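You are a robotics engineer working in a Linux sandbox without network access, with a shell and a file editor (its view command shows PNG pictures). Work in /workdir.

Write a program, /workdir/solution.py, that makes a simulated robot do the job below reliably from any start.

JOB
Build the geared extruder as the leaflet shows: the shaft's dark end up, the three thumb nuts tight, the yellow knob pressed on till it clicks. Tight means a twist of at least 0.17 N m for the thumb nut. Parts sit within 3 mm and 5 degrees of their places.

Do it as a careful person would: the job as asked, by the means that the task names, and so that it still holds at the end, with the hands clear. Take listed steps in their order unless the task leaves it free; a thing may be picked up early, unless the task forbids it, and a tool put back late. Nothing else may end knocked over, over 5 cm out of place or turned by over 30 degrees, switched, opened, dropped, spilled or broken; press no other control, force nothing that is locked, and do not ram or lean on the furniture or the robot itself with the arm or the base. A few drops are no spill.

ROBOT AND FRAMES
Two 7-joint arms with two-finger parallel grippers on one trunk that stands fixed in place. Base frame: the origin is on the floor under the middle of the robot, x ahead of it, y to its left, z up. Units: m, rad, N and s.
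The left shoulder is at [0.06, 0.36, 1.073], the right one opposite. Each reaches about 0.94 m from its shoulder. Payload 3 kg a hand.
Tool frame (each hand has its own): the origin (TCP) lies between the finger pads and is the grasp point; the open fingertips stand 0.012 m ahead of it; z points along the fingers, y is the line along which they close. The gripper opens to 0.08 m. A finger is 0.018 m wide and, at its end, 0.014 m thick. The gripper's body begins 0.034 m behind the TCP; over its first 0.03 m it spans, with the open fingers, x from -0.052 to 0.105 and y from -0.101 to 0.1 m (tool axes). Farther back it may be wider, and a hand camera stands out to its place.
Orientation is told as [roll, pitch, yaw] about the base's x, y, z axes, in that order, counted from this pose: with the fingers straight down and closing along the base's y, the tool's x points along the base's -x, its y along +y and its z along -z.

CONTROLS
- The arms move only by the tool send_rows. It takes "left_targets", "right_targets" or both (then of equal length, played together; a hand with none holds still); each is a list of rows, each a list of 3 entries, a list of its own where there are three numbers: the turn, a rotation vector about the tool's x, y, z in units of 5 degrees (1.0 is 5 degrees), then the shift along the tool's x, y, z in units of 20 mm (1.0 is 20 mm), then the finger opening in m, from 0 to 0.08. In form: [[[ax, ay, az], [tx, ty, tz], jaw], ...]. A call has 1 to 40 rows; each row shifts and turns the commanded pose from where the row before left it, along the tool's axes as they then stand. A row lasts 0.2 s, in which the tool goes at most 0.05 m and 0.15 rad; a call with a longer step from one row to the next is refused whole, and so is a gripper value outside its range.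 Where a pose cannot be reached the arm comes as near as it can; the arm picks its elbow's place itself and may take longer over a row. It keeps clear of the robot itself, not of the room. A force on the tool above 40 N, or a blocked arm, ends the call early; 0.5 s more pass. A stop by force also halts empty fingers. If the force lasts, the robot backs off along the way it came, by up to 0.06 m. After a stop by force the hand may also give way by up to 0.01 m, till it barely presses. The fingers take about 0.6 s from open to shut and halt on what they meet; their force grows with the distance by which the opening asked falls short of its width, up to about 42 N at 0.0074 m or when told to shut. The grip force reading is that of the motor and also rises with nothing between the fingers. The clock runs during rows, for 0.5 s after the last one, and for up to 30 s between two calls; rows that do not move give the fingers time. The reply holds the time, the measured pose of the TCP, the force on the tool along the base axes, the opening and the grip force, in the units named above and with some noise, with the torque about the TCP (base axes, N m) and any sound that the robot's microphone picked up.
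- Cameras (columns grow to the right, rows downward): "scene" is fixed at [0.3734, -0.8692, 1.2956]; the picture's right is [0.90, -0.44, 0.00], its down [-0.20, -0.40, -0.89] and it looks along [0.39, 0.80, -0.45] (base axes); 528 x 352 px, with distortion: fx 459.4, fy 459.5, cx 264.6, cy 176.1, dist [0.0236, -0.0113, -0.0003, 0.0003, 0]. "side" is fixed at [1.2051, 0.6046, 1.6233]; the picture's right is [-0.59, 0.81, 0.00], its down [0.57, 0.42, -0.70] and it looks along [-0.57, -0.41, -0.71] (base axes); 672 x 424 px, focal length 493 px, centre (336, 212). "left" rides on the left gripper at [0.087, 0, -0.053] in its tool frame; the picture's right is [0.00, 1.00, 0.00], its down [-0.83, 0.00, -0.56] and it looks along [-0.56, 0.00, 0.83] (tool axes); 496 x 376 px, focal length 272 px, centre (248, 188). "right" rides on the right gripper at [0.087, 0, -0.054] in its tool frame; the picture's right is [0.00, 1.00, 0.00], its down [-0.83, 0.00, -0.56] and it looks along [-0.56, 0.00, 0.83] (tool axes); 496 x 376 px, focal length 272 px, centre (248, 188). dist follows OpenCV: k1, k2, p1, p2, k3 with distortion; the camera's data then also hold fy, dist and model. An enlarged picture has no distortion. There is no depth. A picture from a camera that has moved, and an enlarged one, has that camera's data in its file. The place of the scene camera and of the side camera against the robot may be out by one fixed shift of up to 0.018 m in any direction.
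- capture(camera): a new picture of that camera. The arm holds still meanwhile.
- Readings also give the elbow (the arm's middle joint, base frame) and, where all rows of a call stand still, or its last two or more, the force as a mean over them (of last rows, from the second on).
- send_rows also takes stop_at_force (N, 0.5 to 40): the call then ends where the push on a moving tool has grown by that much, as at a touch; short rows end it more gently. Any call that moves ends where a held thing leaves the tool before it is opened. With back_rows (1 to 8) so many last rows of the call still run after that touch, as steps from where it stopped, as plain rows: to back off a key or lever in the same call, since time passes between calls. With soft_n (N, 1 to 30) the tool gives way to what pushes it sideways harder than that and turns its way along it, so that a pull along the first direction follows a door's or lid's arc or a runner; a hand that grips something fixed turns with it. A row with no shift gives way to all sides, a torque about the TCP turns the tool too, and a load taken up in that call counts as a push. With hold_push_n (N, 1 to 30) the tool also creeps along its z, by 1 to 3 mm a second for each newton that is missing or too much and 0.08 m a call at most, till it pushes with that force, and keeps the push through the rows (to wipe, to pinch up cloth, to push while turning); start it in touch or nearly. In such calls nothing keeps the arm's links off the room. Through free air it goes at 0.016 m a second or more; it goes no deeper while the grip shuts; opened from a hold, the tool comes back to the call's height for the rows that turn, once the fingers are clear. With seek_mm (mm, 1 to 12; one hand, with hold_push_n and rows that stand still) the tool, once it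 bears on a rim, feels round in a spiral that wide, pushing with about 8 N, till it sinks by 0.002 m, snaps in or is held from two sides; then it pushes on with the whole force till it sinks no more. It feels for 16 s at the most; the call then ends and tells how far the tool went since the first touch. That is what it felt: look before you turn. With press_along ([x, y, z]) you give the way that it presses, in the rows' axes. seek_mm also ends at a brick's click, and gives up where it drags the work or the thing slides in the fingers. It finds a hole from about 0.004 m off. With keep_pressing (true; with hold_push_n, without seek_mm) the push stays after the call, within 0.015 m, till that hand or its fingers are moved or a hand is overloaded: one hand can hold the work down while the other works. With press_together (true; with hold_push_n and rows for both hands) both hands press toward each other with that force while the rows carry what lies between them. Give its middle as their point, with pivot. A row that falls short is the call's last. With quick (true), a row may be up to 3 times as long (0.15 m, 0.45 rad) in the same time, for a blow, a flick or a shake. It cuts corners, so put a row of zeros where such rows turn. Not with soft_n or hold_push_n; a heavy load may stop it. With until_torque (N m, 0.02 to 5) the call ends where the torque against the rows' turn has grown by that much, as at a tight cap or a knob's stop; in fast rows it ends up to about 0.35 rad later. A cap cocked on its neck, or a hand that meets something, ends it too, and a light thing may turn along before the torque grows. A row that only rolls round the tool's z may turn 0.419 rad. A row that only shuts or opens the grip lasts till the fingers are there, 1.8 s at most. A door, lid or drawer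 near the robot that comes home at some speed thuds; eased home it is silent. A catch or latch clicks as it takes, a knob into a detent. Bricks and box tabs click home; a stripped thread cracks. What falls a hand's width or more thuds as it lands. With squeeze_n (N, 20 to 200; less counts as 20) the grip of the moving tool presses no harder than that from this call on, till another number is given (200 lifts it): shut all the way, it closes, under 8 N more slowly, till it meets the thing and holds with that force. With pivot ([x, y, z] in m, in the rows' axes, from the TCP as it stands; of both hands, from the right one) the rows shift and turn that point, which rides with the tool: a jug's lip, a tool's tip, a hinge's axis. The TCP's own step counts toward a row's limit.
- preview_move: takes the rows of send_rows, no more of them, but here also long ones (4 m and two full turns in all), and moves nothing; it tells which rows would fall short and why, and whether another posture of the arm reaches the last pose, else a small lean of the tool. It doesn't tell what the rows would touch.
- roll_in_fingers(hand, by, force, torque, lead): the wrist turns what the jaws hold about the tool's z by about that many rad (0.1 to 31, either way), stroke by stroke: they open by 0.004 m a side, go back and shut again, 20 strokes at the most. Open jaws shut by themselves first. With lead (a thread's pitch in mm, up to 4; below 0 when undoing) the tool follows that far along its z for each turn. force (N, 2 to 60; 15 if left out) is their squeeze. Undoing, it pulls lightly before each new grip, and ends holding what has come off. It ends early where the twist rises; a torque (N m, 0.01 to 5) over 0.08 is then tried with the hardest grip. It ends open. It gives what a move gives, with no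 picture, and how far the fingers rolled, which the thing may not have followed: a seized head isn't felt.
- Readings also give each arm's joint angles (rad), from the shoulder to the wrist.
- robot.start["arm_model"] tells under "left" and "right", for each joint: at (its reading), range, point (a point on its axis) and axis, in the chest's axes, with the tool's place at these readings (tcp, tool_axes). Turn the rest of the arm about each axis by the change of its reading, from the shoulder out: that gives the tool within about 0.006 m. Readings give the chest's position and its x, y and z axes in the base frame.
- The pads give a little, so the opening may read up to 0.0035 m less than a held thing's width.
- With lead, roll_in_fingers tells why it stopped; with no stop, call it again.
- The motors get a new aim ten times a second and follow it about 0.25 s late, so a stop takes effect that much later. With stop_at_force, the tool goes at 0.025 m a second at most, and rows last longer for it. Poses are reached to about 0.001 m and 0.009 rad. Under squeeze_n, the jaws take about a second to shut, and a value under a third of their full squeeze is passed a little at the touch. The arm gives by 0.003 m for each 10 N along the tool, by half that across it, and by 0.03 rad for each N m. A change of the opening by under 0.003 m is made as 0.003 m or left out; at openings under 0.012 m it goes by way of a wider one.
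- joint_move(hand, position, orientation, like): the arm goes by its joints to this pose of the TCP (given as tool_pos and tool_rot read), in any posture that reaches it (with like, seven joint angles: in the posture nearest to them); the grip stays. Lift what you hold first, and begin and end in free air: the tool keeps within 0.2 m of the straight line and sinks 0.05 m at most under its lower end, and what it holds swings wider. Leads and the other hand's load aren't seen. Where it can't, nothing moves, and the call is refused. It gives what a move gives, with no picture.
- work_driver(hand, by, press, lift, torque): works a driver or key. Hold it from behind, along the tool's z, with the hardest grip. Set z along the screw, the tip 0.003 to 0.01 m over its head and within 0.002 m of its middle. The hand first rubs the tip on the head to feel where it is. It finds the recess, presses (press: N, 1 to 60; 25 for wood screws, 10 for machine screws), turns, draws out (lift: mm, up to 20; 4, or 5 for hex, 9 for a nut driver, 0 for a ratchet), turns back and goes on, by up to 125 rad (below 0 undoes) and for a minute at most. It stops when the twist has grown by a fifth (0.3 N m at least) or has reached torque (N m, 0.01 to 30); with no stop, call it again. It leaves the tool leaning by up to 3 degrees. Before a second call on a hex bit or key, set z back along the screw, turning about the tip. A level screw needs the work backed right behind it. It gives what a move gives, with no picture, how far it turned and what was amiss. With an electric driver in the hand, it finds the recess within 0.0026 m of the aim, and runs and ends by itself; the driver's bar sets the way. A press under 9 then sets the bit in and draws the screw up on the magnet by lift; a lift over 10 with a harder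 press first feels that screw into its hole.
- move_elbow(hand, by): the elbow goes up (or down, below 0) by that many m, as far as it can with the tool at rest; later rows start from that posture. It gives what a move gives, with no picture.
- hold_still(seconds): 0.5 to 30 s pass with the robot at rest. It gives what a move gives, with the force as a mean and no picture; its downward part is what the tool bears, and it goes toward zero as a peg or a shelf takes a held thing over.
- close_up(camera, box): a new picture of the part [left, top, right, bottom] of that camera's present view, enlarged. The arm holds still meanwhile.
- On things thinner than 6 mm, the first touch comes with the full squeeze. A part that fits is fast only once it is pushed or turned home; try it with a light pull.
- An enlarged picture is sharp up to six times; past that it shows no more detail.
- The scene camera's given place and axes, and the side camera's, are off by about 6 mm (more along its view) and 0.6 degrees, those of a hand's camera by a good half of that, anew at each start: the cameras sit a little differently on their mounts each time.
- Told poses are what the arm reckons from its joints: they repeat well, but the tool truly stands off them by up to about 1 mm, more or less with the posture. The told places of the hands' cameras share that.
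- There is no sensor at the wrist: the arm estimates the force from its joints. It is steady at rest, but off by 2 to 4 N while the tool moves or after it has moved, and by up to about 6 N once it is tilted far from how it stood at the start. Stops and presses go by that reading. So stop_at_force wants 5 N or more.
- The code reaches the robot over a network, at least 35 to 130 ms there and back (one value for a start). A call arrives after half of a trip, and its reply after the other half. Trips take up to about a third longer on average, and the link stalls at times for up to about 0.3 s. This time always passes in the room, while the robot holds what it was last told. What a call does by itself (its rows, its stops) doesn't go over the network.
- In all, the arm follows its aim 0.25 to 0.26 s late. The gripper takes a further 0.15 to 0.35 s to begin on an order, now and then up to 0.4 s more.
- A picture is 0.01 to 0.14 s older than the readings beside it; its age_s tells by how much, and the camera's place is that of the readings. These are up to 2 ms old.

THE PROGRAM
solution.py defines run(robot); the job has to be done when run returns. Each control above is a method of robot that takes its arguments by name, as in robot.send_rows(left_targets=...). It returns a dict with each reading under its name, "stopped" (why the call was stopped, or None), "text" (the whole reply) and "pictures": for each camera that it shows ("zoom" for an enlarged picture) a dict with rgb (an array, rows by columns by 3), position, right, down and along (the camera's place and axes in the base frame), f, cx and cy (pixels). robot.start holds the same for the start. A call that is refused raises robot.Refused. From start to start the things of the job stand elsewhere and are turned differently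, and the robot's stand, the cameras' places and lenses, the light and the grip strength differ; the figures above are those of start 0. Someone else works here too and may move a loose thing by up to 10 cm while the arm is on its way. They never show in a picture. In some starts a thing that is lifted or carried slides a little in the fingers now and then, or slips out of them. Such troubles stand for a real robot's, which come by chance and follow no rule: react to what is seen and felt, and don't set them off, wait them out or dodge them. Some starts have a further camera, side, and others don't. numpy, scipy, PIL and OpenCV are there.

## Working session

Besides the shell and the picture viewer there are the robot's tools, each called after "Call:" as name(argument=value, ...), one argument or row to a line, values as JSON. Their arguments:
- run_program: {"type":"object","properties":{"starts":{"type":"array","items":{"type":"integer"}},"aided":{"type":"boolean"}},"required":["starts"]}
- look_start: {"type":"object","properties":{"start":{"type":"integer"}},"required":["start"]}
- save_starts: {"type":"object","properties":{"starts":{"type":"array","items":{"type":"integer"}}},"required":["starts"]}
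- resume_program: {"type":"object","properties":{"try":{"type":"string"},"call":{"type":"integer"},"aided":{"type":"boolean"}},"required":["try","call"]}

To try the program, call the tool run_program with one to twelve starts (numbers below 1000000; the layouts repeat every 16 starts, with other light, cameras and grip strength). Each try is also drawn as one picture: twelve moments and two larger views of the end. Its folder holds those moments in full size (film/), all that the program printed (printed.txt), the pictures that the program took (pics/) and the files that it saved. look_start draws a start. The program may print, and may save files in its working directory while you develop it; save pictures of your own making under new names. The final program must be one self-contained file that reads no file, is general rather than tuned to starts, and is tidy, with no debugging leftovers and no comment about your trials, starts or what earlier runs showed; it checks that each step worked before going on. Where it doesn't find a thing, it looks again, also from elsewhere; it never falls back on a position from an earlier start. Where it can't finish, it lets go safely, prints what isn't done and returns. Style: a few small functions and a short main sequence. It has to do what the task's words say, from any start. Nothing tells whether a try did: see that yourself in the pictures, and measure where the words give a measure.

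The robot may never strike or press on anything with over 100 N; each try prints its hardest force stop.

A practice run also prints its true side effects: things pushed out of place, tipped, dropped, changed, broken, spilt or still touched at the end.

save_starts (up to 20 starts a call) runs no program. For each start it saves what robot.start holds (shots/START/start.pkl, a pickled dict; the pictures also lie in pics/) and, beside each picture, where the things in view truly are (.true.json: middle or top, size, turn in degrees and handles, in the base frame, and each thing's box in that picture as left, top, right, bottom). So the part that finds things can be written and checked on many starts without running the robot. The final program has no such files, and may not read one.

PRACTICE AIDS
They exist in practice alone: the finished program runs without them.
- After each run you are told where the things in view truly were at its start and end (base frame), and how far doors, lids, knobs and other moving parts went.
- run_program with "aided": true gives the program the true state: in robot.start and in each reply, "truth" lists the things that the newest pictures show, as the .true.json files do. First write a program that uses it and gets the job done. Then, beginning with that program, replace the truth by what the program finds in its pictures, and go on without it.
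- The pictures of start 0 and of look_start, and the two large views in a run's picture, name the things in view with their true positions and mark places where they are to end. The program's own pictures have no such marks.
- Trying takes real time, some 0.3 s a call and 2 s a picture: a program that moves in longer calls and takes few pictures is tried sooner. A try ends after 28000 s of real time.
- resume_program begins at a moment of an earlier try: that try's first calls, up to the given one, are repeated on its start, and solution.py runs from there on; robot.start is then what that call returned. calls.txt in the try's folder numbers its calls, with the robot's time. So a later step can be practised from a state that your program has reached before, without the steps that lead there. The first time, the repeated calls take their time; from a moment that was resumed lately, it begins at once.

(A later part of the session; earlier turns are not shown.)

Call:
run_program(
  starts=[109,120,112,119,121,125,113,114,116,122,123,126],
)

```text
start 109: the program ran to its end; ended at 2635 s after 1341 calls; force stops 2, the hardest at 43 N; side effects: none; picture: runs/043_start109/film.png
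truly, at the start (base frame, m): sealed bearing middle [0.745, 0.175, 0.758], turned -90.0 degrees; sealed bearing middle [0.745, 0.235, 0.758], turned -90.0 degrees; sealed bearing middle [0.745, 0.295, 0.758], turned -90.0 degrees; drive shaft middle [0.745, 0.355, 0.78], turned -90.0 degrees; large gear middle [0.825, 0.22, 0.757], turned -166.0 degrees; pinion middle [0.658, 0.04, 0.749], turned -114.0 degrees; brass drive roller middle [0.656, 0.308, 0.746], turned -36.0 degrees; nylon sleeve middle [0.855, 0.345, 0.759], turned -90.0 degrees; idler bridge middle [0.698, -0.033, 0.767], turned -170.0 degrees; long spacer middle [0.701, -0.149, 0.767], turned -69.0 degrees; bearing cover middle [0.835, -0.174, 0.763], turned -90.0 degrees; thumb nut middle [0.923, -0.318, 0.75], turned 11.0 degrees; thumb nut middle [0.763, -0.258, 0.756], turned -160.0 degrees; thumb nut middle [0.929, -0.255, 0.749], turned -30.0 degrees; feed knob middle [0.704, -0.21, 0.757], turned 12.0 degrees
truly, at the end (base frame, m): sealed bearing middle [0.795, 0.035, 0.796], turned 170.0 degrees; sealed bearing middle [0.796, 0.015, 0.82], turned -37.0 degrees; sealed bearing middle [0.795, 0.035, 0.841], turned -154.0 degrees; drive shaft middle [0.795, 0.035, 0.823], turned 31.0 degrees; large gear middle [0.795, 0.035, 0.807], turned -133.0 degrees; pinion middle [0.796, 0.07, 0.808], turned 46.0 degrees; brass drive roller middle [0.795, 0.035, 0.821], turned 150.0 degrees; nylon sleeve middle [0.795, 0.035, 0.83], turned -36.0 degrees; idler bridge middle [0.795, 0.018, 0.816], turned -91.0 degrees; long spacer middle [0.796, 0.096, 0.816], turned -110.0 degrees; bearing cover middle [0.795, 0.053, 0.839], turned -91.0 degrees; thumb nut middle [0.987, -0.317, 0.749], turned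 -94.0 degrees; thumb nut middle [0.823, 0.01, 0.851], turned 87.0 degrees; thumb nut middle [0.767, 0.011, 0.851], turned 108.0 degrees; feed knob middle [0.704, -0.21, 0.757], turned 12.0 degrees

start 120: the program ran to its end; ended at 1588 s after 894 calls; force stops 4, the hardest at 43 N; side effects: none; picture: runs/043_start120/film.png
truly, at the start (base frame, m): sealed bearing middle [0.745, 0.025, 0.758], turned -90.0 degrees; sealed bearing middle [0.745, 0.085, 0.758], turned -90.0 degrees; sealed bearing middle [0.745, 0.145, 0.758], turned -90.0 degrees; drive shaft middle [0.745, 0.205, 0.78], turned -90.0 degrees; large gear middle [0.82, 0.11, 0.763], turned -90.0 degrees; pinion middle [0.765, -0.013, 0.758], turned -134.0 degrees; brass drive roller middle [0.661, 0.215, 0.745], turned 50.0 degrees; nylon sleeve middle [0.855, 0.195, 0.759], turned -90.0 degrees; idler bridge middle [0.785, -0.22, 0.767], turned -90.0 degrees; long spacer middle [0.724, -0.062, 0.767], turned -96.0 degrees; bearing cover middle [0.835, -0.324, 0.763], turned -90.0 degrees; thumb nut middle [0.781, -0.49, 0.747], turned 74.0 degrees; thumb nut middle [0.693, -0.382, 0.756], turned -107.0 degrees; thumb nut middle [0.653, -0.434, 0.747], turned -63.0 degrees; feed knob middle [0.699, -0.335, 0.757], turned -25.0 degrees; extruder base middle [0.795, -0.096, 0.8], turned -90.0 degrees
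truly, at the end (base frame, m): sealed bearing middle [0.795, -0.115, 0.795], turned -77.0 degrees; sealed bearing middle [0.794, -0.134, 0.821], turned -165.0 degrees; sealed bearing middle [0.795, -0.115, 0.841], turned -159.0 degrees; drive shaft middle [0.795, -0.115, 0.823], turned -2.0 degrees; large gear middle [0.795, -0.115, 0.807], turned -73.0 degrees; pinion middle [0.795, -0.08, 0.808], turned -54.0 degrees; brass drive roller middle [0.795, -0.115, 0.82], turned 21.0 degrees; nylon sleeve middle [0.795, -0.115, 0.83], turned -59.0 degrees; idler bridge middle [0.794, -0.132, 0.816], turned -91.0 degrees; long spacer middle [0.796, -0.054, 0.816], turned -56.0 degrees; bearing cover middle [0.795, -0.096, 0.839], turned -91.0 degrees; thumb nut middle [0.796, -0.053, 0.851], turned 125.0 degrees; thumb nut middle [0.822, -0.14, 0.851], turned -174.0 degrees; thumb nut middle [0.766, -0.139, 0.851], turned -147.0 degrees; feed knob middle [0.795, -0.115, 0.855], turned 134.0 degrees

start 112: the program ran to its end; ended at 1741 s after 923 calls; force stops 3, the hardest at 44 N; side effects: none; picture: runs/043_start112/film.png
truly, at the start (base frame, m): sealed bearing middle [0.745, 0.125, 0.758], turned -90.0 degrees; sealed bearing middle [0.745, 0.185, 0.758], turned -90.0 degrees; sealed bearing middle [0.745, 0.245, 0.758], turned -90.0 degrees; drive shaft middle [0.745, 0.305, 0.78], turned -90.0 degrees; large gear middle [0.815, 0.242, 0.76], turned -76.0 degrees; pinion middle [0.707, 0.194, 0.758], turned 47.0 degrees; brass drive roller middle [0.804, 0.343, 0.754], turned 28.0 degrees; nylon sleeve middle [0.855, 0.295, 0.759], turned -90.0 degrees; idler bridge middle [0.811, 0.099, 0.767], turned 77.0 degrees; long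 spacer middle [0.728, -0.172, 0.767], turned -161.0 degrees; bearing cover middle [0.835, -0.224, 0.763], turned -90.0 degrees; thumb nut middle [0.679, -0.359, 0.747], turned -39.0 degrees; thumb nut middle [0.815, -0.346, 0.756], turned 158.0 degrees; thumb nut middle [0.934, -0.41, 0.747], turned -14.0 degrees; feed knob middle [0.681, -0.118, 0.751], turned 52.0 degrees; extruder base middle [0.795, 0.004, 0.8], turned -90.0 degrees
truly, at the end (base frame, m): sealed bearing middle [0.796, -0.018, 0.795], turned -113.0 degrees; sealed bearing middle [0.796, -0.038, 0.821], turned 22.0 degrees; sealed bearing middle [0.796, -0.018, 0.841], turned -20.0 degrees; drive shaft middle [0.796, -0.018, 0.823], turned 172.0 degrees; large gear middle [0.796, -0.018, 0.807], turned 177.0 degrees; pinion middle [0.796, 0.017, 0.808], turned 137.0 degrees; brass drive roller middle [0.796, -0.018, 0.82], turned 109.0 degrees; nylon sleeve middle [0.796, -0.018, 0.83], turned -154.0 degrees; idler bridge middle [0.796, -0.035, 0.816], turned -91.0 degrees; long spacer middle [0.797, 0.043, 0.816], turned 163.0 degrees; bearing cover middle [0.796, 0.0, 0.839], turned -91.0 degrees; thumb nut middle [0.768, -0.042, 0.851], turned 68.0 degrees; thumb nut middle [0.824, -0.043, 0.851], turned 109.0 degrees; thumb nut middle [0.797, 0.044, 0.851], turned -128.0 degrees; feed knob middle [0.796, -0.018, 0.855], turned -136.0 degrees

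start 119: the program ran to its end; ended at 1592 s after 849 calls; force stops 2, the hardest at 41 N; side effects: none; picture: runs/043_start119/film.png
truly, at the start (base frame, m): sealed bearing middle [0.745, 0.125, 0.758], turned -90.0 degrees; sealed bearing middle [0.745, 0.185, 0.758], turned -90.0 degrees; sealed bearing middle [0.745, 0.245, 0.758], turned -90.0 degrees; drive shaft middle [0.745, 0.305, 0.78], turned -90.0 degrees; large gear middle [0.82, 0.21, 0.763], turned -90.0 degrees; pinion middle [0.702, -0.047, 0.758], turned 72.0 degrees; brass drive roller middle [0.658, 0.276, 0.746], turned -65.0 degrees; nylon sleeve middle [0.855, 0.295, 0.759], turned -90.0 degrees; idler bridge middle [0.699, -0.248, 0.767], turned -6.0 degrees; long spacer middle [0.718, 0.089, 0.767], turned -95.0 degrees; bearing cover middle [0.835, -0.224, 0.763], turned -90.0 degrees; thumb nut middle [0.914, -0.315, 0.756], turned -174.0 degrees; thumb nut middle [0.709, -0.35, 0.756], turned -168.0 degrees; thumb nut middle [0.662, -0.396, 0.747], turned 5.0 degrees; feed knob middle [0.795, -0.134, 0.757], turned 124.0 degrees; extruder base middle [0.795, 0.004, 0.8], turned -90.0 degrees
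truly, at the end (base frame, m): sealed bearing middle [0.797, -0.019, 0.795], turned -52.0 degrees; sealed bearing middle [0.796, -0.039, 0.82], turned 54.0 degrees; sealed bearing middle [0.796, -0.019, 0.841], turned -16.0 degrees; drive shaft middle [0.797, -0.019, 0.823], turned 174.0 degrees; large gear middle [0.797, -0.019, 0.807], turned -104.0 degrees; pinion middle [0.797, 0.016, 0.808], turned 49.0 degrees; brass drive roller middle [0.796, -0.019, 0.82], turned 28.0 degrees; nylon sleeve middle [0.796, -0.019, 0.83], turned -147.0 degrees; idler bridge middle [0.796, -0.036, 0.816], turned -90.0 degrees; long spacer middle [0.797, 0.043, 0.816], turned 175.0 degrees; bearing cover middle [0.796, -0.001, 0.839], turned -90.0 degrees; thumb nut middle [0.824, -0.043, 0.851], turned -153.0 degrees; thumb nut middle [0.768, -0.043, 0.851], turned 118.0 degrees; thumb nut middle [0.797, 0.043, 0.851], turned -95.0 degrees; feed knob middle [0.796, -0.019, 0.855], turned 89.0 degrees

start 121: the program ran to its end; ended at 1543 s after 855 calls; force stops 3, the hardest at 42 N; side effects: none; picture: runs/043_start121/film.png
truly, at the start (base frame, m): sealed bearing middle [0.745, 0.125, 0.758], turned -90.0 degrees; sealed bearing middle [0.745, 0.185, 0.758], turned -90.0 degrees; sealed bearing middle [0.745, 0.245, 0.758], turned -90.0 degrees; drive shaft middle [0.745, 0.305, 0.78], turned -90.0 degrees; large gear middle [0.82, 0.21, 0.763], turned -90.0 degrees; pinion middle [0.717, 0.064, 0.758], turned 44.0 degrees; brass drive roller middle [0.759, 0.332, 0.754], turned 18.0 degrees; nylon sleeve middle [0.855, 0.295, 0.759], turned -90.0 degrees; idler bridge middle [0.745, -0.134, 0.767], turned -104.0 degrees; long spacer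 middle [0.745, -0.19, 0.767], turned -90.0 degrees; bearing cover middle [0.835, -0.224, 0.763], turned -90.0 degrees; thumb nut middle [0.881, -0.387, 0.747], turned -109.0 degrees; thumb nut middle [0.753, -0.364, 0.749], turned -179.0 degrees; thumb nut middle [0.935, -0.301, 0.747], turned -86.0 degrees; feed knob middle [0.733, -0.25, 0.757], turned -135.0 degrees
truly, at the end (base frame, m): sealed bearing middle [0.796, -0.017, 0.795], turned -46.0 degrees; sealed bearing middle [0.796, -0.037, 0.82], turned -109.0 degrees; sealed bearing middle [0.796, -0.017, 0.841], turned -98.0 degrees; drive shaft middle [0.796, -0.017, 0.823], turned 121.0 degrees; large gear middle [0.796, -0.017, 0.807], turned -130.0 degrees; pinion middle [0.796, 0.018, 0.808], turned 38.0 degrees; brass drive roller middle [0.796, -0.017, 0.82], turned 103.0 degrees; nylon sleeve middle [0.796, -0.017, 0.83], turned -136.0 degrees; idler bridge middle [0.796, -0.034, 0.816], turned -90.0 degrees; long spacer middle [0.797, 0.045, 0.816], turned -174.0 degrees; bearing cover middle [0.796, 0.002, 0.839], turned -91.0 degrees; thumb nut middle [0.797, 0.045, 0.851], turned -60.0 degrees; thumb nut middle [0.768, -0.041, 0.851], turned 95.0 degrees; thumb nut middle [0.824, -0.041, 0.851], turned -22.0 degrees; feed knob middle [0.796, -0.017, 0.855], turned 89.0 degrees

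start 125: the program ran to its end; ended at 1763 s after 986 calls; force stops 2, the hardest at 44 N; side effects: none; picture: runs/043_start125/film.png
truly, at the start (base frame, m): sealed bearing middle [0.745, 0.175, 0.758], turned -90.0 degrees; sealed bearing middle [0.745, 0.235, 0.758], turned -90.0 degrees; sealed bearing middle [0.745, 0.295, 0.758], turned -90.0 degrees; drive shaft middle [0.745, 0.355, 0.78], turned -90.0 degrees; large gear middle [0.825, 0.22, 0.757], turned -166.0 degrees; pinion middle [0.658, 0.04, 0.749], turned -114.0 degrees; brass drive roller middle [0.656, 0.308, 0.746], turned -36.0 degrees; nylon sleeve middle [0.855, 0.345, 0.759], turned -90.0 degrees; idler bridge middle [0.698, -0.033, 0.767], turned -170.0 degrees; long spacer middle [0.701, -0.149, 0.767], turned -69.0 degrees; bearing cover middle [0.835, -0.174, 0.763], turned -90.0 degrees; thumb nut middle [0.923, -0.318, 0.75], turned 11.0 degrees; thumb nut middle [0.763, -0.258, 0.756], turned -160.0 degrees; thumb nut middle [0.929, -0.255, 0.749], turned -30.0 degrees; feed knob middle [0.704, -0.21, 0.757], turned 12.0 degrees
truly, at the end (base frame, m): sealed bearing middle [0.794, 0.038, 0.795], turned -167.0 degrees; sealed bearing middle [0.794, 0.02, 0.82], turned 38.0 degrees; sealed bearing middle [0.794, 0.039, 0.841], turned -9.0 degrees; drive shaft middle [0.794, 0.039, 0.823], turned 93.0 degrees; large gear middle [0.794, 0.039, 0.807], turned -112.0 degrees; pinion middle [0.795, 0.074, 0.808], turned 171.0 degrees; brass drive roller middle [0.794, 0.039, 0.82], turned -145.0 degrees; nylon sleeve middle [0.794, 0.039, 0.83], turned -119.0 degrees; idler bridge middle [0.794, 0.022, 0.816], turned -91.0 degrees; long spacer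 middle [0.796, 0.101, 0.816], turned -113.0 degrees; bearing cover middle [0.794, 0.058, 0.839], turned -91.0 degrees; thumb nut middle [0.795, 0.101, 0.851], turned -84.0 degrees; thumb nut middle [0.822, 0.014, 0.851], turned 139.0 degrees; thumb nut middle [0.766, 0.015, 0.851], turned -177.0 degrees; feed knob middle [0.794, 0.039, 0.855], turned -136.0 degrees

start 113: the program ran to its end; ended at 1531 s after 860 calls; force stops 4, the hardest at 44 N; side effects: none; picture: runs/043_start113/film.png
truly, at the start (base frame, m): sealed bearing middle [0.745, 0.025, 0.758], turned -90.0 degrees; sealed bearing middle [0.745, 0.085, 0.758], turned -90.0 degrees; sealed bearing middle [0.745, 0.145, 0.758], turned -90.0 degrees; drive shaft middle [0.745, 0.205, 0.78], turned -90.0 degrees; large gear middle [0.845, 0.13, 0.76], turned -141.0 degrees; pinion middle [0.715, -0.016, 0.758], turned -158.0 degrees; brass drive roller middle [0.658, 0.186, 0.746], turned 81.0 degrees; nylon sleeve middle [0.855, 0.195, 0.759], turned -90.0 degrees; idler bridge middle [0.668, -0.242, 0.752], turned 0.0 degrees; long spacer middle [0.704, -0.071, 0.767], turned 148.0 degrees; bearing cover middle [0.835, -0.324, 0.763], turned -90.0 degrees; thumb nut middle [0.747, -0.5, 0.747], turned -145.0 degrees; thumb nut middle [0.918, -0.392, 0.756], turned -128.0 degrees; thumb nut middle [0.656, -0.392, 0.747], turned -95.0 degrees; feed knob middle [0.693, -0.142, 0.757], turned -79.0 degrees; extruder base middle [0.795, -0.096, 0.8], turned -90.0 degrees
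truly, at the end (base frame, m): sealed bearing middle [0.794, -0.116, 0.795], turned -81.0 degrees; sealed bearing middle [0.793, -0.136, 0.821], turned 113.0 degrees; sealed bearing middle [0.794, -0.116, 0.841], turned -72.0 degrees; drive shaft middle [0.794, -0.116, 0.823], turned -5.0 degrees; large gear middle [0.794, -0.116, 0.807], turned 136.0 degrees; pinion middle [0.794, -0.081, 0.808], turned -126.0 degrees; brass drive roller middle [0.794, -0.116, 0.82], turned 31.0 degrees; nylon sleeve middle [0.794, -0.116, 0.83], turned -67.0 degrees; idler bridge middle [0.793, -0.133, 0.816], turned -90.0 degrees; long spacer middle [0.794, -0.053, 0.816], turned -143.0 degrees; bearing cover middle [0.793, -0.097, 0.839], turned -90.0 degrees; thumb nut middle [0.794, -0.054, 0.851], turned 74.0 degrees; thumb nut middle [0.822, -0.14, 0.851], turned -133.0 degrees; thumb nut middle [0.766, -0.14, 0.851], turned 139.0 degrees; feed knob middle [0.794, -0.116, 0.855], turned -91.0 degrees

start 114: the program ran to its end; ended at 1552 s after 869 calls; force stops 3, the hardest at 43 N; side effects: none; picture: runs/043_start114/film.png
truly, at the start (base frame, m): sealed bearing middle [0.745, 0.025, 0.758], turned -90.0 degrees; sealed bearing middle [0.745, 0.085, 0.758], turned -90.0 degrees; sealed bearing middle [0.745, 0.145, 0.758], turned -90.0 degrees; drive shaft middle [0.745, 0.205, 0.78], turned -90.0 degrees; large gear middle [0.819, 0.072, 0.76], turned 116.0 degrees; pinion middle [0.702, 0.139, 0.758], turned -37.0 degrees; brass drive roller middle [0.655, 0.21, 0.746], turned -24.0 degrees; nylon sleeve middle [0.855, 0.195, 0.759], turned -90.0 degrees; idler bridge middle [0.681, -0.28, 0.756], turned -99.0 degrees; long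 spacer middle [0.7, -0.246, 0.767], turned -114.0 degrees; bearing cover middle [0.835, -0.324, 0.763], turned -90.0 degrees; thumb nut middle [0.85, -0.49, 0.747], turned -2.0 degrees; thumb nut middle [0.731, -0.496, 0.747], turned -137.0 degrees; thumb nut middle [0.895, -0.414, 0.756], turned 14.0 degrees; feed knob middle [0.764, -0.335, 0.757], turned -15.0 degrees
truly, at the end (base frame, m): sealed bearing middle [0.796, -0.114, 0.795], turned -60.0 degrees; sealed bearing middle [0.796, -0.134, 0.821], turned -165.0 degrees; sealed bearing middle [0.796, -0.115, 0.841], turned -156.0 degrees; drive shaft middle [0.797, -0.115, 0.823], turned -2.0 degrees; large gear middle [0.796, -0.114, 0.807], turned 20.0 degrees; pinion middle [0.797, -0.079, 0.808], turned 15.0 degrees; brass drive roller middle [0.797, -0.115, 0.82], turned -68.0 degrees; nylon sleeve middle [0.797, -0.115, 0.83], turned -81.0 degrees; idler bridge middle [0.796, -0.131, 0.816], turned -91.0 degrees; long spacer middle [0.797, -0.052, 0.816], turned -144.0 degrees; bearing cover middle [0.796, -0.096, 0.839], turned -90.0 degrees; thumb nut middle [0.797, -0.052, 0.851], turned 25.0 degrees; thumb nut middle [0.768, -0.138, 0.851], turned -4.0 degrees; thumb nut middle [0.824, -0.139, 0.851], turned -5.0 degrees; feed knob middle [0.796, -0.115, 0.855], turned 135.0 degrees

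start 116: the program ran to its end; ended at 1438 s after 824 calls; force stops 3, the hardest at 42 N; side effects: none; picture: runs/043_start116/film.png
truly, at the start (base frame, m): sealed bearing middle [0.745, 0.025, 0.758], turned -90.0 degrees; sealed bearing middle [0.745, 0.085, 0.758], turned -90.0 degrees; sealed bearing middle [0.745, 0.145, 0.758], turned -90.0 degrees; drive shaft middle [0.745, 0.205, 0.78], turned -90.0 degrees; large gear middle [0.68, 0.02, 0.755], turned 19.0 degrees; pinion middle [0.693, -0.143, 0.758], turned -84.0 degrees; brass drive roller middle [0.801, 0.264, 0.746], turned -123.0 degrees; nylon sleeve middle [0.855, 0.195, 0.759], turned -90.0 degrees; idler bridge middle [0.785, -0.22, 0.767], turned -90.0 degrees; long spacer middle [0.704, -0.197, 0.767], turned -159.0 degrees; bearing cover middle [0.835, -0.324, 0.763], turned -90.0 degrees; thumb nut middle [0.711, -0.505, 0.747], turned -22.0 degrees; thumb nut middle [0.763, -0.386, 0.756], turned -123.0 degrees; thumb nut middle [0.745, -0.428, 0.756], turned -174.0 degrees; feed knob middle [0.699, -0.323, 0.757], turned 57.0 degrees
truly, at the end (base frame, m): sealed bearing middle [0.796, -0.115, 0.795], turned -150.0 degrees; sealed bearing middle [0.796, -0.135, 0.821], turned -158.0 degrees; sealed bearing middle [0.795, -0.116, 0.841], turned -166.0 degrees; drive shaft middle [0.796, -0.116, 0.823], turned -57.0 degrees; large gear middle [0.796, -0.116, 0.807], turned -154.0 degrees; pinion middle [0.797, -0.08, 0.808], turned 15.0 degrees; brass drive roller middle [0.796, -0.116, 0.82], turned -86.0 degrees; nylon sleeve middle [0.796, -0.116, 0.83], turned -70.0 degrees; idler bridge middle [0.796, -0.132, 0.816], turned -91.0 degrees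; long spacer middle [0.797, -0.054, 0.816], turned -176.0 degrees; bearing cover middle [0.795, -0.097, 0.839], turned -91.0 degrees; thumb nut middle [0.797, -0.054, 0.851], turned -70.0 degrees; thumb nut middle [0.824, -0.14, 0.851], turned 176.0 degrees; thumb nut middle [0.768, -0.139, 0.851], turned 151.0 degrees; feed knob middle [0.795, -0.116, 0.855], turned 179.0 degrees

start 122: the program ran to its end; ended at 1586 s after 868 calls; force stops 2, the hardest at 42 N; side effects: none; picture: runs/043_start122/film.png
truly, at the start (base frame, m): sealed bearing middle [0.745, 0.075, 0.758], turned -90.0 degrees; sealed bearing middle [0.745, 0.135, 0.758], turned -90.0 degrees; sealed bearing middle [0.745, 0.195, 0.758], turned -90.0 degrees; drive shaft middle [0.745, 0.255, 0.78], turned -90.0 degrees; large gear middle [0.695, -0.046, 0.757], turned 84.0 degrees; pinion middle [0.8, 0.142, 0.758], turned 72.0 degrees; brass drive roller middle [0.706, 0.258, 0.754], turned -112.0 degrees; nylon sleeve middle [0.855, 0.245, 0.759], turned -90.0 degrees; idler bridge middle [0.692, -0.164, 0.767], turned -8.0 degrees; long spacer middle [0.774, -0.243, 0.767], turned 71.0 degrees; bearing cover middle [0.835, -0.274, 0.763], turned -90.0 degrees; thumb nut middle [0.793, -0.437, 0.747], turned -127.0 degrees; thumb nut middle [0.866, -0.413, 0.749], turned -102.0 degrees; thumb nut middle [0.725, -0.356, 0.756], turned 118.0 degrees; feed knob middle [0.77, -0.302, 0.757], turned -93.0 degrees
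truly, at the end (base frame, m): sealed bearing middle [0.795, -0.067, 0.795], turned -10.0 degrees; sealed bearing middle [0.795, -0.086, 0.82], turned 8.0 degrees; sealed bearing middle [0.795, -0.067, 0.841], turned 11.0 degrees; drive shaft middle [0.795, -0.067, 0.823], turned 16.0 degrees; large gear middle [0.795, -0.067, 0.807], turned 62.0 degrees; pinion middle [0.796, -0.031, 0.808], turned 6.0 degrees; brass drive roller middle [0.795, -0.067, 0.82], turned 68.0 degrees; nylon sleeve middle [0.795, -0.067, 0.83], turned -156.0 degrees; idler bridge middle [0.795, -0.083, 0.816], turned -91.0 degrees; long spacer middle [0.796, -0.004, 0.816], turned 43.0 degrees; bearing cover middle [0.795, -0.048, 0.839], turned -91.0 degrees; thumb nut middle [0.796, -0.005, 0.851], turned 143.0 degrees; thumb nut middle [0.767, -0.09, 0.851], turned -8.0 degrees; thumb nut middle [0.823, -0.091, 0.851], turned -37.0 degrees; feed knob middle [0.795, -0.067, 0.855], turned 134.0 degrees

start 123: the program ran to its end; ended at 1955 s after 1055 calls; force stops 1, the hardest at 42 N; side effects: none; picture: runs/043_start123/film.png
truly, at the start (base frame, m): sealed bearing middle [0.745, 0.075, 0.758], turned -90.0 degrees; sealed bearing middle [0.745, 0.135, 0.758], turned -90.0 degrees; sealed bearing middle [0.745, 0.195, 0.758], turned -90.0 degrees; drive shaft middle [0.745, 0.255, 0.78], turned -90.0 degrees; large gear middle [0.846, 0.088, 0.757], turned -67.0 degrees; pinion middle [0.66, -0.092, 0.749], turned -52.0 degrees; brass drive roller middle [0.792, 0.205, 0.754], turned -109.0 degrees; nylon sleeve middle [0.855, 0.245, 0.759], turned -90.0 degrees; idler bridge middle [0.676, -0.017, 0.756], turned 86.0 degrees; long spacer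 middle [0.696, -0.307, 0.767], turned 68.0 degrees; bearing cover middle [0.835, -0.274, 0.763], turned -90.0 degrees; thumb nut middle [0.793, -0.443, 0.747], turned -132.0 degrees; thumb nut middle [0.695, -0.361, 0.756], turned -63.0 degrees; thumb nut middle [0.746, -0.367, 0.756], turned 81.0 degrees; feed knob middle [0.741, -0.289, 0.757], turned 64.0 degrees; extruder base middle [0.795, -0.046, 0.8], turned -90.0 degrees
truly, at the end (base frame, m): sealed bearing middle [0.794, -0.064, 0.795], turned -82.0 degrees; sealed bearing middle [0.794, -0.083, 0.821], turned -13.0 degrees; sealed bearing middle [0.794, -0.064, 0.841], turned -31.0 degrees; drive shaft middle [0.794, -0.064, 0.823], turned -17.0 degrees; large gear middle [0.794, -0.064, 0.807], turned -91.0 degrees; pinion middle [0.794, -0.029, 0.808], turned -24.0 degrees; brass drive roller middle [0.794, -0.064, 0.82], turned -68.0 degrees; nylon sleeve middle [0.794, -0.064, 0.83], turned -145.0 degrees; idler bridge middle [0.794, -0.08, 0.816], turned -90.0 degrees; long spacer middle [0.794, -0.002, 0.816], turned 30.0 degrees; bearing cover middle [0.793, -0.045, 0.839], turned -90.0 degrees; thumb nut middle [0.794, -0.002, 0.851], turned 143.0 degrees; thumb nut middle [0.766, -0.088, 0.851], turned -124.0 degrees; thumb nut middle [0.822, -0.088, 0.851], turned -5.0 degrees; feed knob middle [0.794, -0.064, 0.855], turned -46.0 degrees

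start 126: the program ran to its end; ended at 1584 s after 906 calls; force stops 3, the hardest at 43 N; side effects: none; picture: runs/043_start126/film.png
truly, at the start (base frame, m): sealed bearing middle [0.745, 0.125, 0.758], turned -90.0 degrees; sealed bearing middle [0.745, 0.185, 0.758], turned -90.0 degrees; sealed bearing middle [0.745, 0.245, 0.758], turned -90.0 degrees; drive shaft middle [0.745, 0.305, 0.78], turned -90.0 degrees; large gear middle [0.807, 0.172, 0.757], turned -172.0 degrees; pinion middle [0.692, 0.01, 0.758], turned -38.0 degrees; brass drive roller middle [0.855, 0.396, 0.746], turned -30.0 degrees; nylon sleeve middle [0.855, 0.295, 0.759], turned -90.0 degrees; idler bridge middle [0.785, -0.12, 0.767], turned -90.0 degrees; long spacer middle [0.762, -0.165, 0.767], turned -30.0 degrees; bearing cover middle [0.835, -0.224, 0.763], turned -90.0 degrees; thumb nut middle [0.707, -0.351, 0.756], turned 162.0 degrees; thumb nut middle [0.656, -0.293, 0.747], turned -118.0 degrees; thumb nut middle [0.927, -0.378, 0.747], turned -26.0 degrees; feed knob middle [0.673, -0.069, 0.751], turned 165.0 degrees; extruder base middle [0.795, 0.004, 0.8], turned -90.0 degrees
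truly, at the end (base frame, m): sealed bearing middle [0.796, -0.016, 0.796], turned -45.0 degrees; sealed bearing middle [0.796, -0.036, 0.821], turned 79.0 degrees; sealed bearing middle [0.796, -0.017, 0.841], turned 60.0 degrees; drive shaft middle [0.796, -0.017, 0.823], turned 178.0 degrees; large gear middle [0.796, -0.017, 0.807], turned 178.0 degrees; pinion middle [0.797, 0.018, 0.808], turned -130.0 degrees; brass drive roller middle [0.796, -0.016, 0.821], turned -59.0 degrees; nylon sleeve middle [0.796, -0.016, 0.83], turned -139.0 degrees; idler bridge middle [0.796, -0.033, 0.816], turned -91.0 degrees; long spacer middle [0.797, 0.046, 0.816], turned -56.0 degrees; bearing cover middle [0.796, 0.003, 0.839], turned -91.0 degrees; thumb nut middle [0.768, -0.04, 0.851], turned 88.0 degrees; thumb nut middle [0.824, -0.041, 0.851], turned 147.0 degrees; thumb nut middle [0.797, 0.045, 0.851], turned -4.0 degrees; feed knob middle [0.796, -0.017, 0.855], turned 0.0 degrees
```

```bash
cd /workdir; grep "^The \|FAILED\|ALL DONE\|SABOTAGE\|Error\|Trouble" runs/043*/log.txt | cut -c1-220; dev/lg 043_start109 "checkpoint 11 " | grep -v "stroked\|nut left" | head -150
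```

```text
runs/043_start109/log.txt:The pinion: stopped in row 13 (left hand): the held thing left the tool; the commanded pose is now the measured one.
runs/043_start109/log.txt:The cover: stopped in row 8 (right hand): the held thing left the tool; the commanded pose is now the measured one.
runs/043_start109/log.txt:The thumb nut: stopped in row 4 (right hand): the held thing left the tool; the commanded pose is now the measured one.
runs/043_start109/log.txt:The thumb nut: stopped in row 4 (right hand): the held thing left the tool; the commanded pose is now the measured one.
runs/043_start109/log.txt:FAILED Traceback (most recent call last):
runs/043_start109/log.txt:    raise Trouble("the %s %s" % (seat.kind.name, "could not be mounted" if thing else "is not in sight"))
runs/043_start109/log.txt:bench.Trouble: the thumb nut is not in sight
runs/043_start112/log.txt:ALL DONE
runs/043_start113/log.txt:The thumb nut: stopped in row 11 (right hand): the held thing left the tool; the commanded pose is now the measured one.
runs/043_start113/log.txt:ALL DONE
runs/043_start114/log.txt:The large gear: it is not in the fingers.
runs/043_start114/log.txt:ALL DONE
runs/043_start116/log.txt:ALL DONE
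runs/043_start119/log.txt:ALL DONE
runs/043_start120/log.txt:The idler bridge: stopped in row 7 (right hand): the held thing left the tool; the commanded pose is now the measured one.
runs/043_start120/log.txt:ALL DONE
runs/043_start121/log.txt:ALL DONE
runs/043_start122/log.txt:ALL DONE
runs/043_start123/log.txt:The pinion: it does not come to stand upright.
runs/043_start123/log.txt:The bearing: it is not in the fingers.
runs/043_start123/log.txt:ALL DONE
runs/043_start125/log.txt:The pinion: it is not in the fingers.
runs/043_start125/log.txt:ALL DONE
runs/043_start126/log.txt:The bearing: stopped in row 24 (left hand): the held thing left the tool; the commanded pose is now the measured one.
runs/043_start126/log.txt:ALL DONE
== checkpoint 11 call 742 t 1360
thumb nut direct right cost 2.7 g 1.2 tilt 0>0 lean 22>22 w23 tcp [-4.5 -1.2 19.3] z 51.6 closing -135 post [0.63, 0.53, 0.84, -1.96] [0.69, 0.2, 0.7,
 f133_nut score 0.55 moved [0.41 -0.42 -0.22] tilt 0.1
 [call 752 stopped: stopped in row 4 (right hand): the held thing left the tool]
The thumb nut: stopped in row 4 (right hand): the held thing left the tool; the commanded pose is now the measured one.
 v135_nut score 0.02 weight -9 at [778.5 -220.5 778.5] tilt 98.3 low 25.7
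 v137_nut score 0.84 weight 105 at [756.7 -260. 755.8] tilt 0.0 low 10.4
thumb nut direct right cost 2.8 g 1.2 tilt 0>0 lean 22>22 w23 tcp [-4.5 -1.2 19.3] z 51.6 closing -135 post [0.67, 0.32, 1.17, -2.41] [0.69, 0.2, 0.7,
 f138_nut score 0.51 moved [0.37 -0.07 0.32] tilt 0.3
 f140_nut score 0.38 moved [-0.27 0.19 -0.18] tilt 0.1
 f141_nut score 0.39 moved [-0.21 0.33 10.7 ] tilt 10.7
 in hand [0.11 0.32 0.15] [0.15 0.13 0.34]
 lined 3 [0.1 -0.1 -0.2] [0.2 -0.1 -0.2] F [-1.9, -1.0, 1.4] w 0.0222 g30 c817
 slid [0. 0.1 0.1] [0.2 -0.1 -0.2] F [-1.5, -1.7, 0.7] w 0.0222 g30 c818
 started [-2.7 -4.5 5.9] [0.3 0.3 64.6] F [-2.0, -2.2, 4.4] w 0.0223 g30 c819
 f143_nut score 0.66 moved [-0.02 -0.41 5.96] tilt 0.4
 seated at [0.44 -0.05 5.96]
 strokes left span 80 pitch 22 [-2.07 -0.56 17.77]
 f145_nut score 0.68 moved [0.01 -0.09 -0.04] tilt 0.2
 f147_nut score 0.56 moved [0. 0.21 0.15] tilt 0.1
 f149_nut score 0.62 moved [-0.02 0.05 -0.88] tilt 0.0
 f151_nut score 0.62 moved [-0.05 -0.1 -0.29] tilt 0.1
 f153_nut score 0.63 moved [-0.03 0.09 -0.81] tilt 0.1
 f155_nut score 0.62 moved [-0.03 -0. -0.26] tilt 0.1
 f157_nut score 0.64 moved [-0.02 -0.03 -0.67] tilt 0.0
 f159_nut score 0.64 moved [0.03 0.28 -0.43] tilt 0.2
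 f161_nut score 0.63 moved [-0.02 -0.03 -0.64] tilt 0.1
 f163_nut score 0.66 moved [-0.1 -0.41 -0.44] tilt 0.1
 f165_nut score 0.66 moved [-0.02 -0.01 -0.62] tilt 0.0
 f167_nut score 0.70 moved [0.06 0.44 -0.13] tilt 0.0
 f169_nut score 0.56 moved [-0.01 -0.02 -0.24] tilt 0.1
 f171_nut score 0.66 moved [-0.04 -0.37 -0.28] tilt 0.1
 f173_nut score 0.53 moved [-0.04 -0.12 0.05] tilt 0.0
 f175_nut score 0.56 moved [0.02 -0.09 -0.15] tilt 0.1
 f177_nut score 0.64 moved [-0.13 -0.01 0.34] tilt 0.3
 seated at [0.01 -0.13 0.34]
== checkpoint 12 call 995 t 1769
thumb nut staging right cost 13.0 g 2.5 tilt 17>12 lean 35>40 w23 tcp [7. 1.9 20.3] z -57.5 closing 166 post [0.71, -0.53, 0.49, -2.38] [0.67, 0.32, 1
 f178_nut score 0.60 moved [0.71 -0.39 0.13] tilt 16.9
 set down [0.2 0.1 -0.3] [0. 0.1 -0.2] F [-0.2, 1.2, 5.6] w 0.0228 g30 c1007
 v179_nut score 0.81 weight 91 at [643.5 -146.3 747. ] tilt 0.0 low 1.7
thumb nut direct left cost 1.3 g 0.9 tilt 0>0 lean 4>4 w23 tcp [-0.8 -0.2 17.4] z 51.6 closing 165 post [0.68, 0.04, 0.83, 0.5] [0.69, 0.01, 1.01, 0.1
 f180_nut score 0.64 moved [0.59 0.1 0.09] tilt 0.2
 f182_nut score 0.53 moved [-0.12 -0.11 -0.17] tilt 0.3
 in hand [0.1 -0.13 0.17] [-0.09 -0.01 -0.33]
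 lined 7 [-0. 0.1 -0.2] [-0.1 0.3 0.1] F [0.7, 0.8, 1.6] w 0.0231 g30 c1031
 slid [-0.3 -0.8 0.2] [0.2 -0.2 0.1] F [1.5, 0.1, 2.3] w 0.0231 g30 c1032
 started [-0.5 -0.4 6. ] [0.3 -0.3 4.9] F [2.2, 1.2, 4.8] w 0.0231 g30 c1033
 f184_nut score 0.67 moved [0.05 -0.32 5.69] tilt 0.3
 seated at [0.33 0.03 5.69]
 strokes left span 230 pitch 0 [0. 0. 15.3]
 f186_nut score 0.58 moved [-0.02 -0.02 0.09] tilt 0.2
 f188_nut score 0.55 moved [-0.06 -0.21 -2.38] tilt 0.1
 f190_nut score 0.60 moved [-0. -0.15 -2.12] tilt 0.1
 f192_nut score 0.64 moved [-0.02 -0.12 -1.21] tilt 0.1
 f194_nut score 0.62 moved [0.1 -0.16 0.02] tilt 0.1
 f196_nut score 0.56 moved [-0.02 -0. 0.19] tilt 0.1
 f198_nut score 0.59 moved [0.09 -0.34 -0.02] tilt 0.1
 f200_nut score 0.54 moved [-0.03 -0.13 -0.17] tilt 0.2
 f202_nut score 0.54 moved [-0. -0.15 -0.02] tilt 0.2
 f204_nut score 0.64 moved [-0.06 -0.23 0.17] tilt 0.1
 seated at [0.23 -0.06 0.16]
== checkpoint 13 call 1103 t 2006
thumb nut staging right cost 4.1 g 1.3 tilt 47>47 lean 29>29 w27 tcp [-8.1 -0.8 13.7] z -53.4 closing 166 post [0.71, -0.4, 0.59, -2.39] [0.63, 0.27, 
 f205_nut score 0.44 moved [0.57 -0.25 0.61] tilt 46.0
 [call 1113 stopped: stopped in row 4 (right hand): the held thing left the tool]
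The thumb nut: stopped in row 4 (right hand): the held thing left the tool; the commanded pose is now the measured one.
 v207_nut score 0.00 weight -13 at [914.5 -317.8 740.8] tilt 7.7 low -5.4
 v209_nut score 0.44 weight 5 at [819.8 259.9 748.3] tilt 0.4 low 2.9
 v210_nut score 0.45 weight 14 at [946. 302.7 767.7] tilt 136.2 low 14.6
 v211_nut score 0.26 weight -9 at [945. 223.6 760.5] tilt 5.3 low 14.5
 v212_nut score 0.31 weight -4 at [745.3 355.8 753.1] tilt 0.0 low 7.8
 v213_nut score 0.50 weight 22 at [946.7 303. 767.1] tilt 139.3 low 14.1
 v214_nut score 0.03 weight -16 at [944.4 306.4 750.8] tilt 33.5 low 2.6
 v215_nut score 0.43 weight 5 at [780.8 82.4 763.8] tilt 1.0 low 18.4
 v216_nut score 0.42 weight 7 at [780.3 86. 760.9] tilt 177.9 low 13.5
 v217_nut score 0.77 weight 14 at [767.5 11. 849.1] tilt 11.3 low 102.5
 v218_nut score 0.64 weight 25 at [766.2 11.8 850.5] tilt 12.0 low 103.8
 v220_nut score 0.36 weight 0 at [820.5 260.1 747.9] tilt 2.7 low 2.2
 v221_nut score 0.19 weight -15 at [945.7 224.5 760.2] tilt 2.3 low 14.6
 v222_nut score 0.46 weight 17 at [945.7 303.1 767.3] tilt 137.1 low 14.2
 v223_nut score 0.30 weight -4 at [745.4 356.5 750.6] tilt 2.0 low 5.1
 v224_nut score 0.59 weight 7 at [794.8 34.9 837.4] tilt 0.0 low 92.1
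 v225_nut score 0.56 weight 12 at [793.9 35. 837.8] tilt 1.2 low 92.4
 v227_nut score 0.47 weight 9 at [819.7 259.9 748.2] tilt 0.0 low 2.8
 v228_nut score 0.35 weight -0 at [744.5 356.4 756. ] tilt 173.0 low 7.6
 v229_nut score 0.00 weight -7 at [923.1 -0. 770.6] tilt 29.4 low 22.7
FAILED Traceback (most recent call last):
 File "/workdir/dev/dbg.py", line 142, in drive
 b.step=k; W.mount(b,W.STEPS[k],tries); checkpoint(b,robot,k+1); print('wall',time.strftime('%X'))
 ~~~~~~~^^^^^^^^^^^^^^^^^^^^
 File "/workdir/dev/work.py", line 556, in mount
 raise Trouble("the %s %s" % (seat.kind.name, "could not be mounted" if thing else "is not in sight"))
bench.Trouble: the thumb nut is not in sight

14:14:54 878.889398479
```

View /workdir/runs/043_start109/film.png

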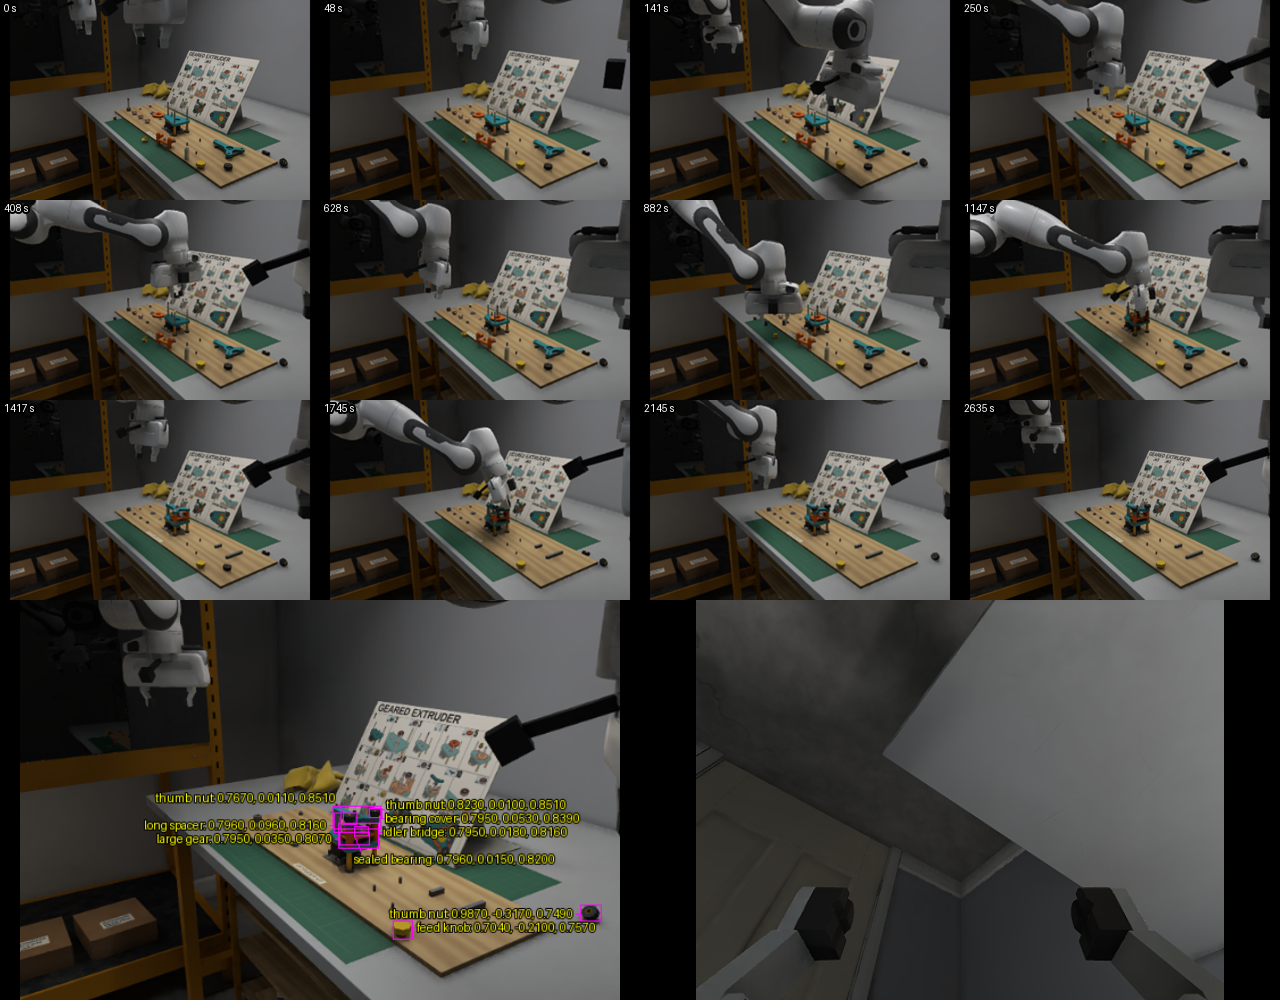

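```bash
cd /workdir; sed -n '/checkpoint 13 /,$p' runs/043_start109/log.txt | cut -c1-260 | head -20; sed -n '1103,1122p' runs/043_start109/calls.txt | cut -c1-250; tail -8 runs/043_start109/calls.txt | cut -c1-250; ls runs/043_start109/film | head -30; ls runs/043_start109/pics | tail -4
```

```text
== checkpoint 13 call 1103 t 2006
wall 13:59:39
   costs [None, 1.2, 4.1]
thumb nut staging right cost 4.1 g 1.3 tilt 47>47 lean 29>29 w27 tcp [-8.1 -0.8 13.7] z -53.4 closing 166 post [0.71, -0.4, 0.59, -2.39] [0.63, 0.27, 1.23, 0.39] call 1103 cpu 348
    f205_nut score 0.44 moved [ 0.57 -0.25  0.61] turned [-1.1 -0.3 -0.9] at [ 921.6 -313.5  745.3] tilt 46.0
   at grasp [-0.1 -0.7 -0.2] [ 0.2  0.1 -0. ] F [-0.9, -0.5, 0.0] w 0.037 g0 c1110 t2023 
   lifted   [ 0.  -0.3 19.2] [ 0.2  0.1 -0. ] F [-2.9, -0.8, -1.3] w 0.0138 g30 c1112 t2026 
    [call 1113 stopped: stopped in row 4 (right hand): the held thing left the tool]
The thumb nut: stopped in row 4 (right hand): the held thing left the tool; the commanded pose is now the measured one.
    f206_base score 0.76 moved [-0.33  0.09 -0.03] turned [ 0.  -0.1  0. ] at [794.5  35.2 797.6] tilt 0.2
    v207_nut score 0.00 like 0.00 weight -13 at [ 914.5 -317.8  740.8] tilt 7.7 low -5.4
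    v209_nut score 0.44 like 0.00 weight 5 at [819.8 259.9 748.3] tilt 0.4 low 2.9
    v210_nut score 0.45 like 0.00 weight 14 at [946.  302.7 767.7] tilt 136.2 low 14.6
    v211_nut score 0.26 like 0.00 weight -9 at [945.  223.6 760.5] tilt 5.3 low 14.5
    v212_nut score 0.31 like 0.00 weight -4 at [745.3 355.8 753.1] tilt 0.0 low 7.8
    v213_nut score 0.50 like 0.00 weight 22 at [946.7 303.  767.1] tilt 139.3 low 14.1
    v214_nut score 0.03 like 0.00 weight -16 at [944.4 306.4 750.8] tilt 33.5 low 2.6
    v215_nut score 0.43 like 0.00 weight 5 at [780.8  82.4 763.8] tilt 1.0 low 18.4
    v216_nut score 0.42 like 0.00 weight 7 at [780.3  86.  760.9] tilt 177.9 low 13.5
    v217_nut score 0.77 like 0.00 weight 14 at [767.5  11.  849.1] tilt 11.3 low 102.5
1103 2006.6 s close_up
1104 2011.8 s send_rows
1105 2015.5 s send_rows
1106 2015.6 s close_up
1107 2018.2 s send_rows
1108 2018.3 s close_up
1109 2020.0 s send_rows
1110 2022.6 s send_rows
1111 2023.8 s send_rows
1112 2025.7 s send_rows
1113 2027.1 s send_rows
1114 2030.5 s send_rows
1115 2033.6 s send_rows
1116 2033.7 s close_up
1117 2035.8 s send_rows
1118 2035.9 s close_up
1119 2038.0 s send_rows
1120 2038.1 s close_up
1121 2043.0 s send_rows
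1122 2046.0 s send_rows
1334 2594.2 s send_rows
1335 2597.3 s send_rows
1336 2597.4 s close_up
1337 2599.5 s send_rows
1338 2599.6 s close_up
1339 2601.7 s send_rows
1340 2601.8 s close_up
1341 2635.2 s send_rows
00_0s.png
01_48s.png
02_141s.png
03_250s.png
04_408s.png
05_628s.png
06_882s.png
07_1147s.png
08_1417s.png
09_1745s.png
10_2145s.png
11_2635s.png
998_zoom.json
998_zoom.png
999_zoom.json
999_zoom.png
```

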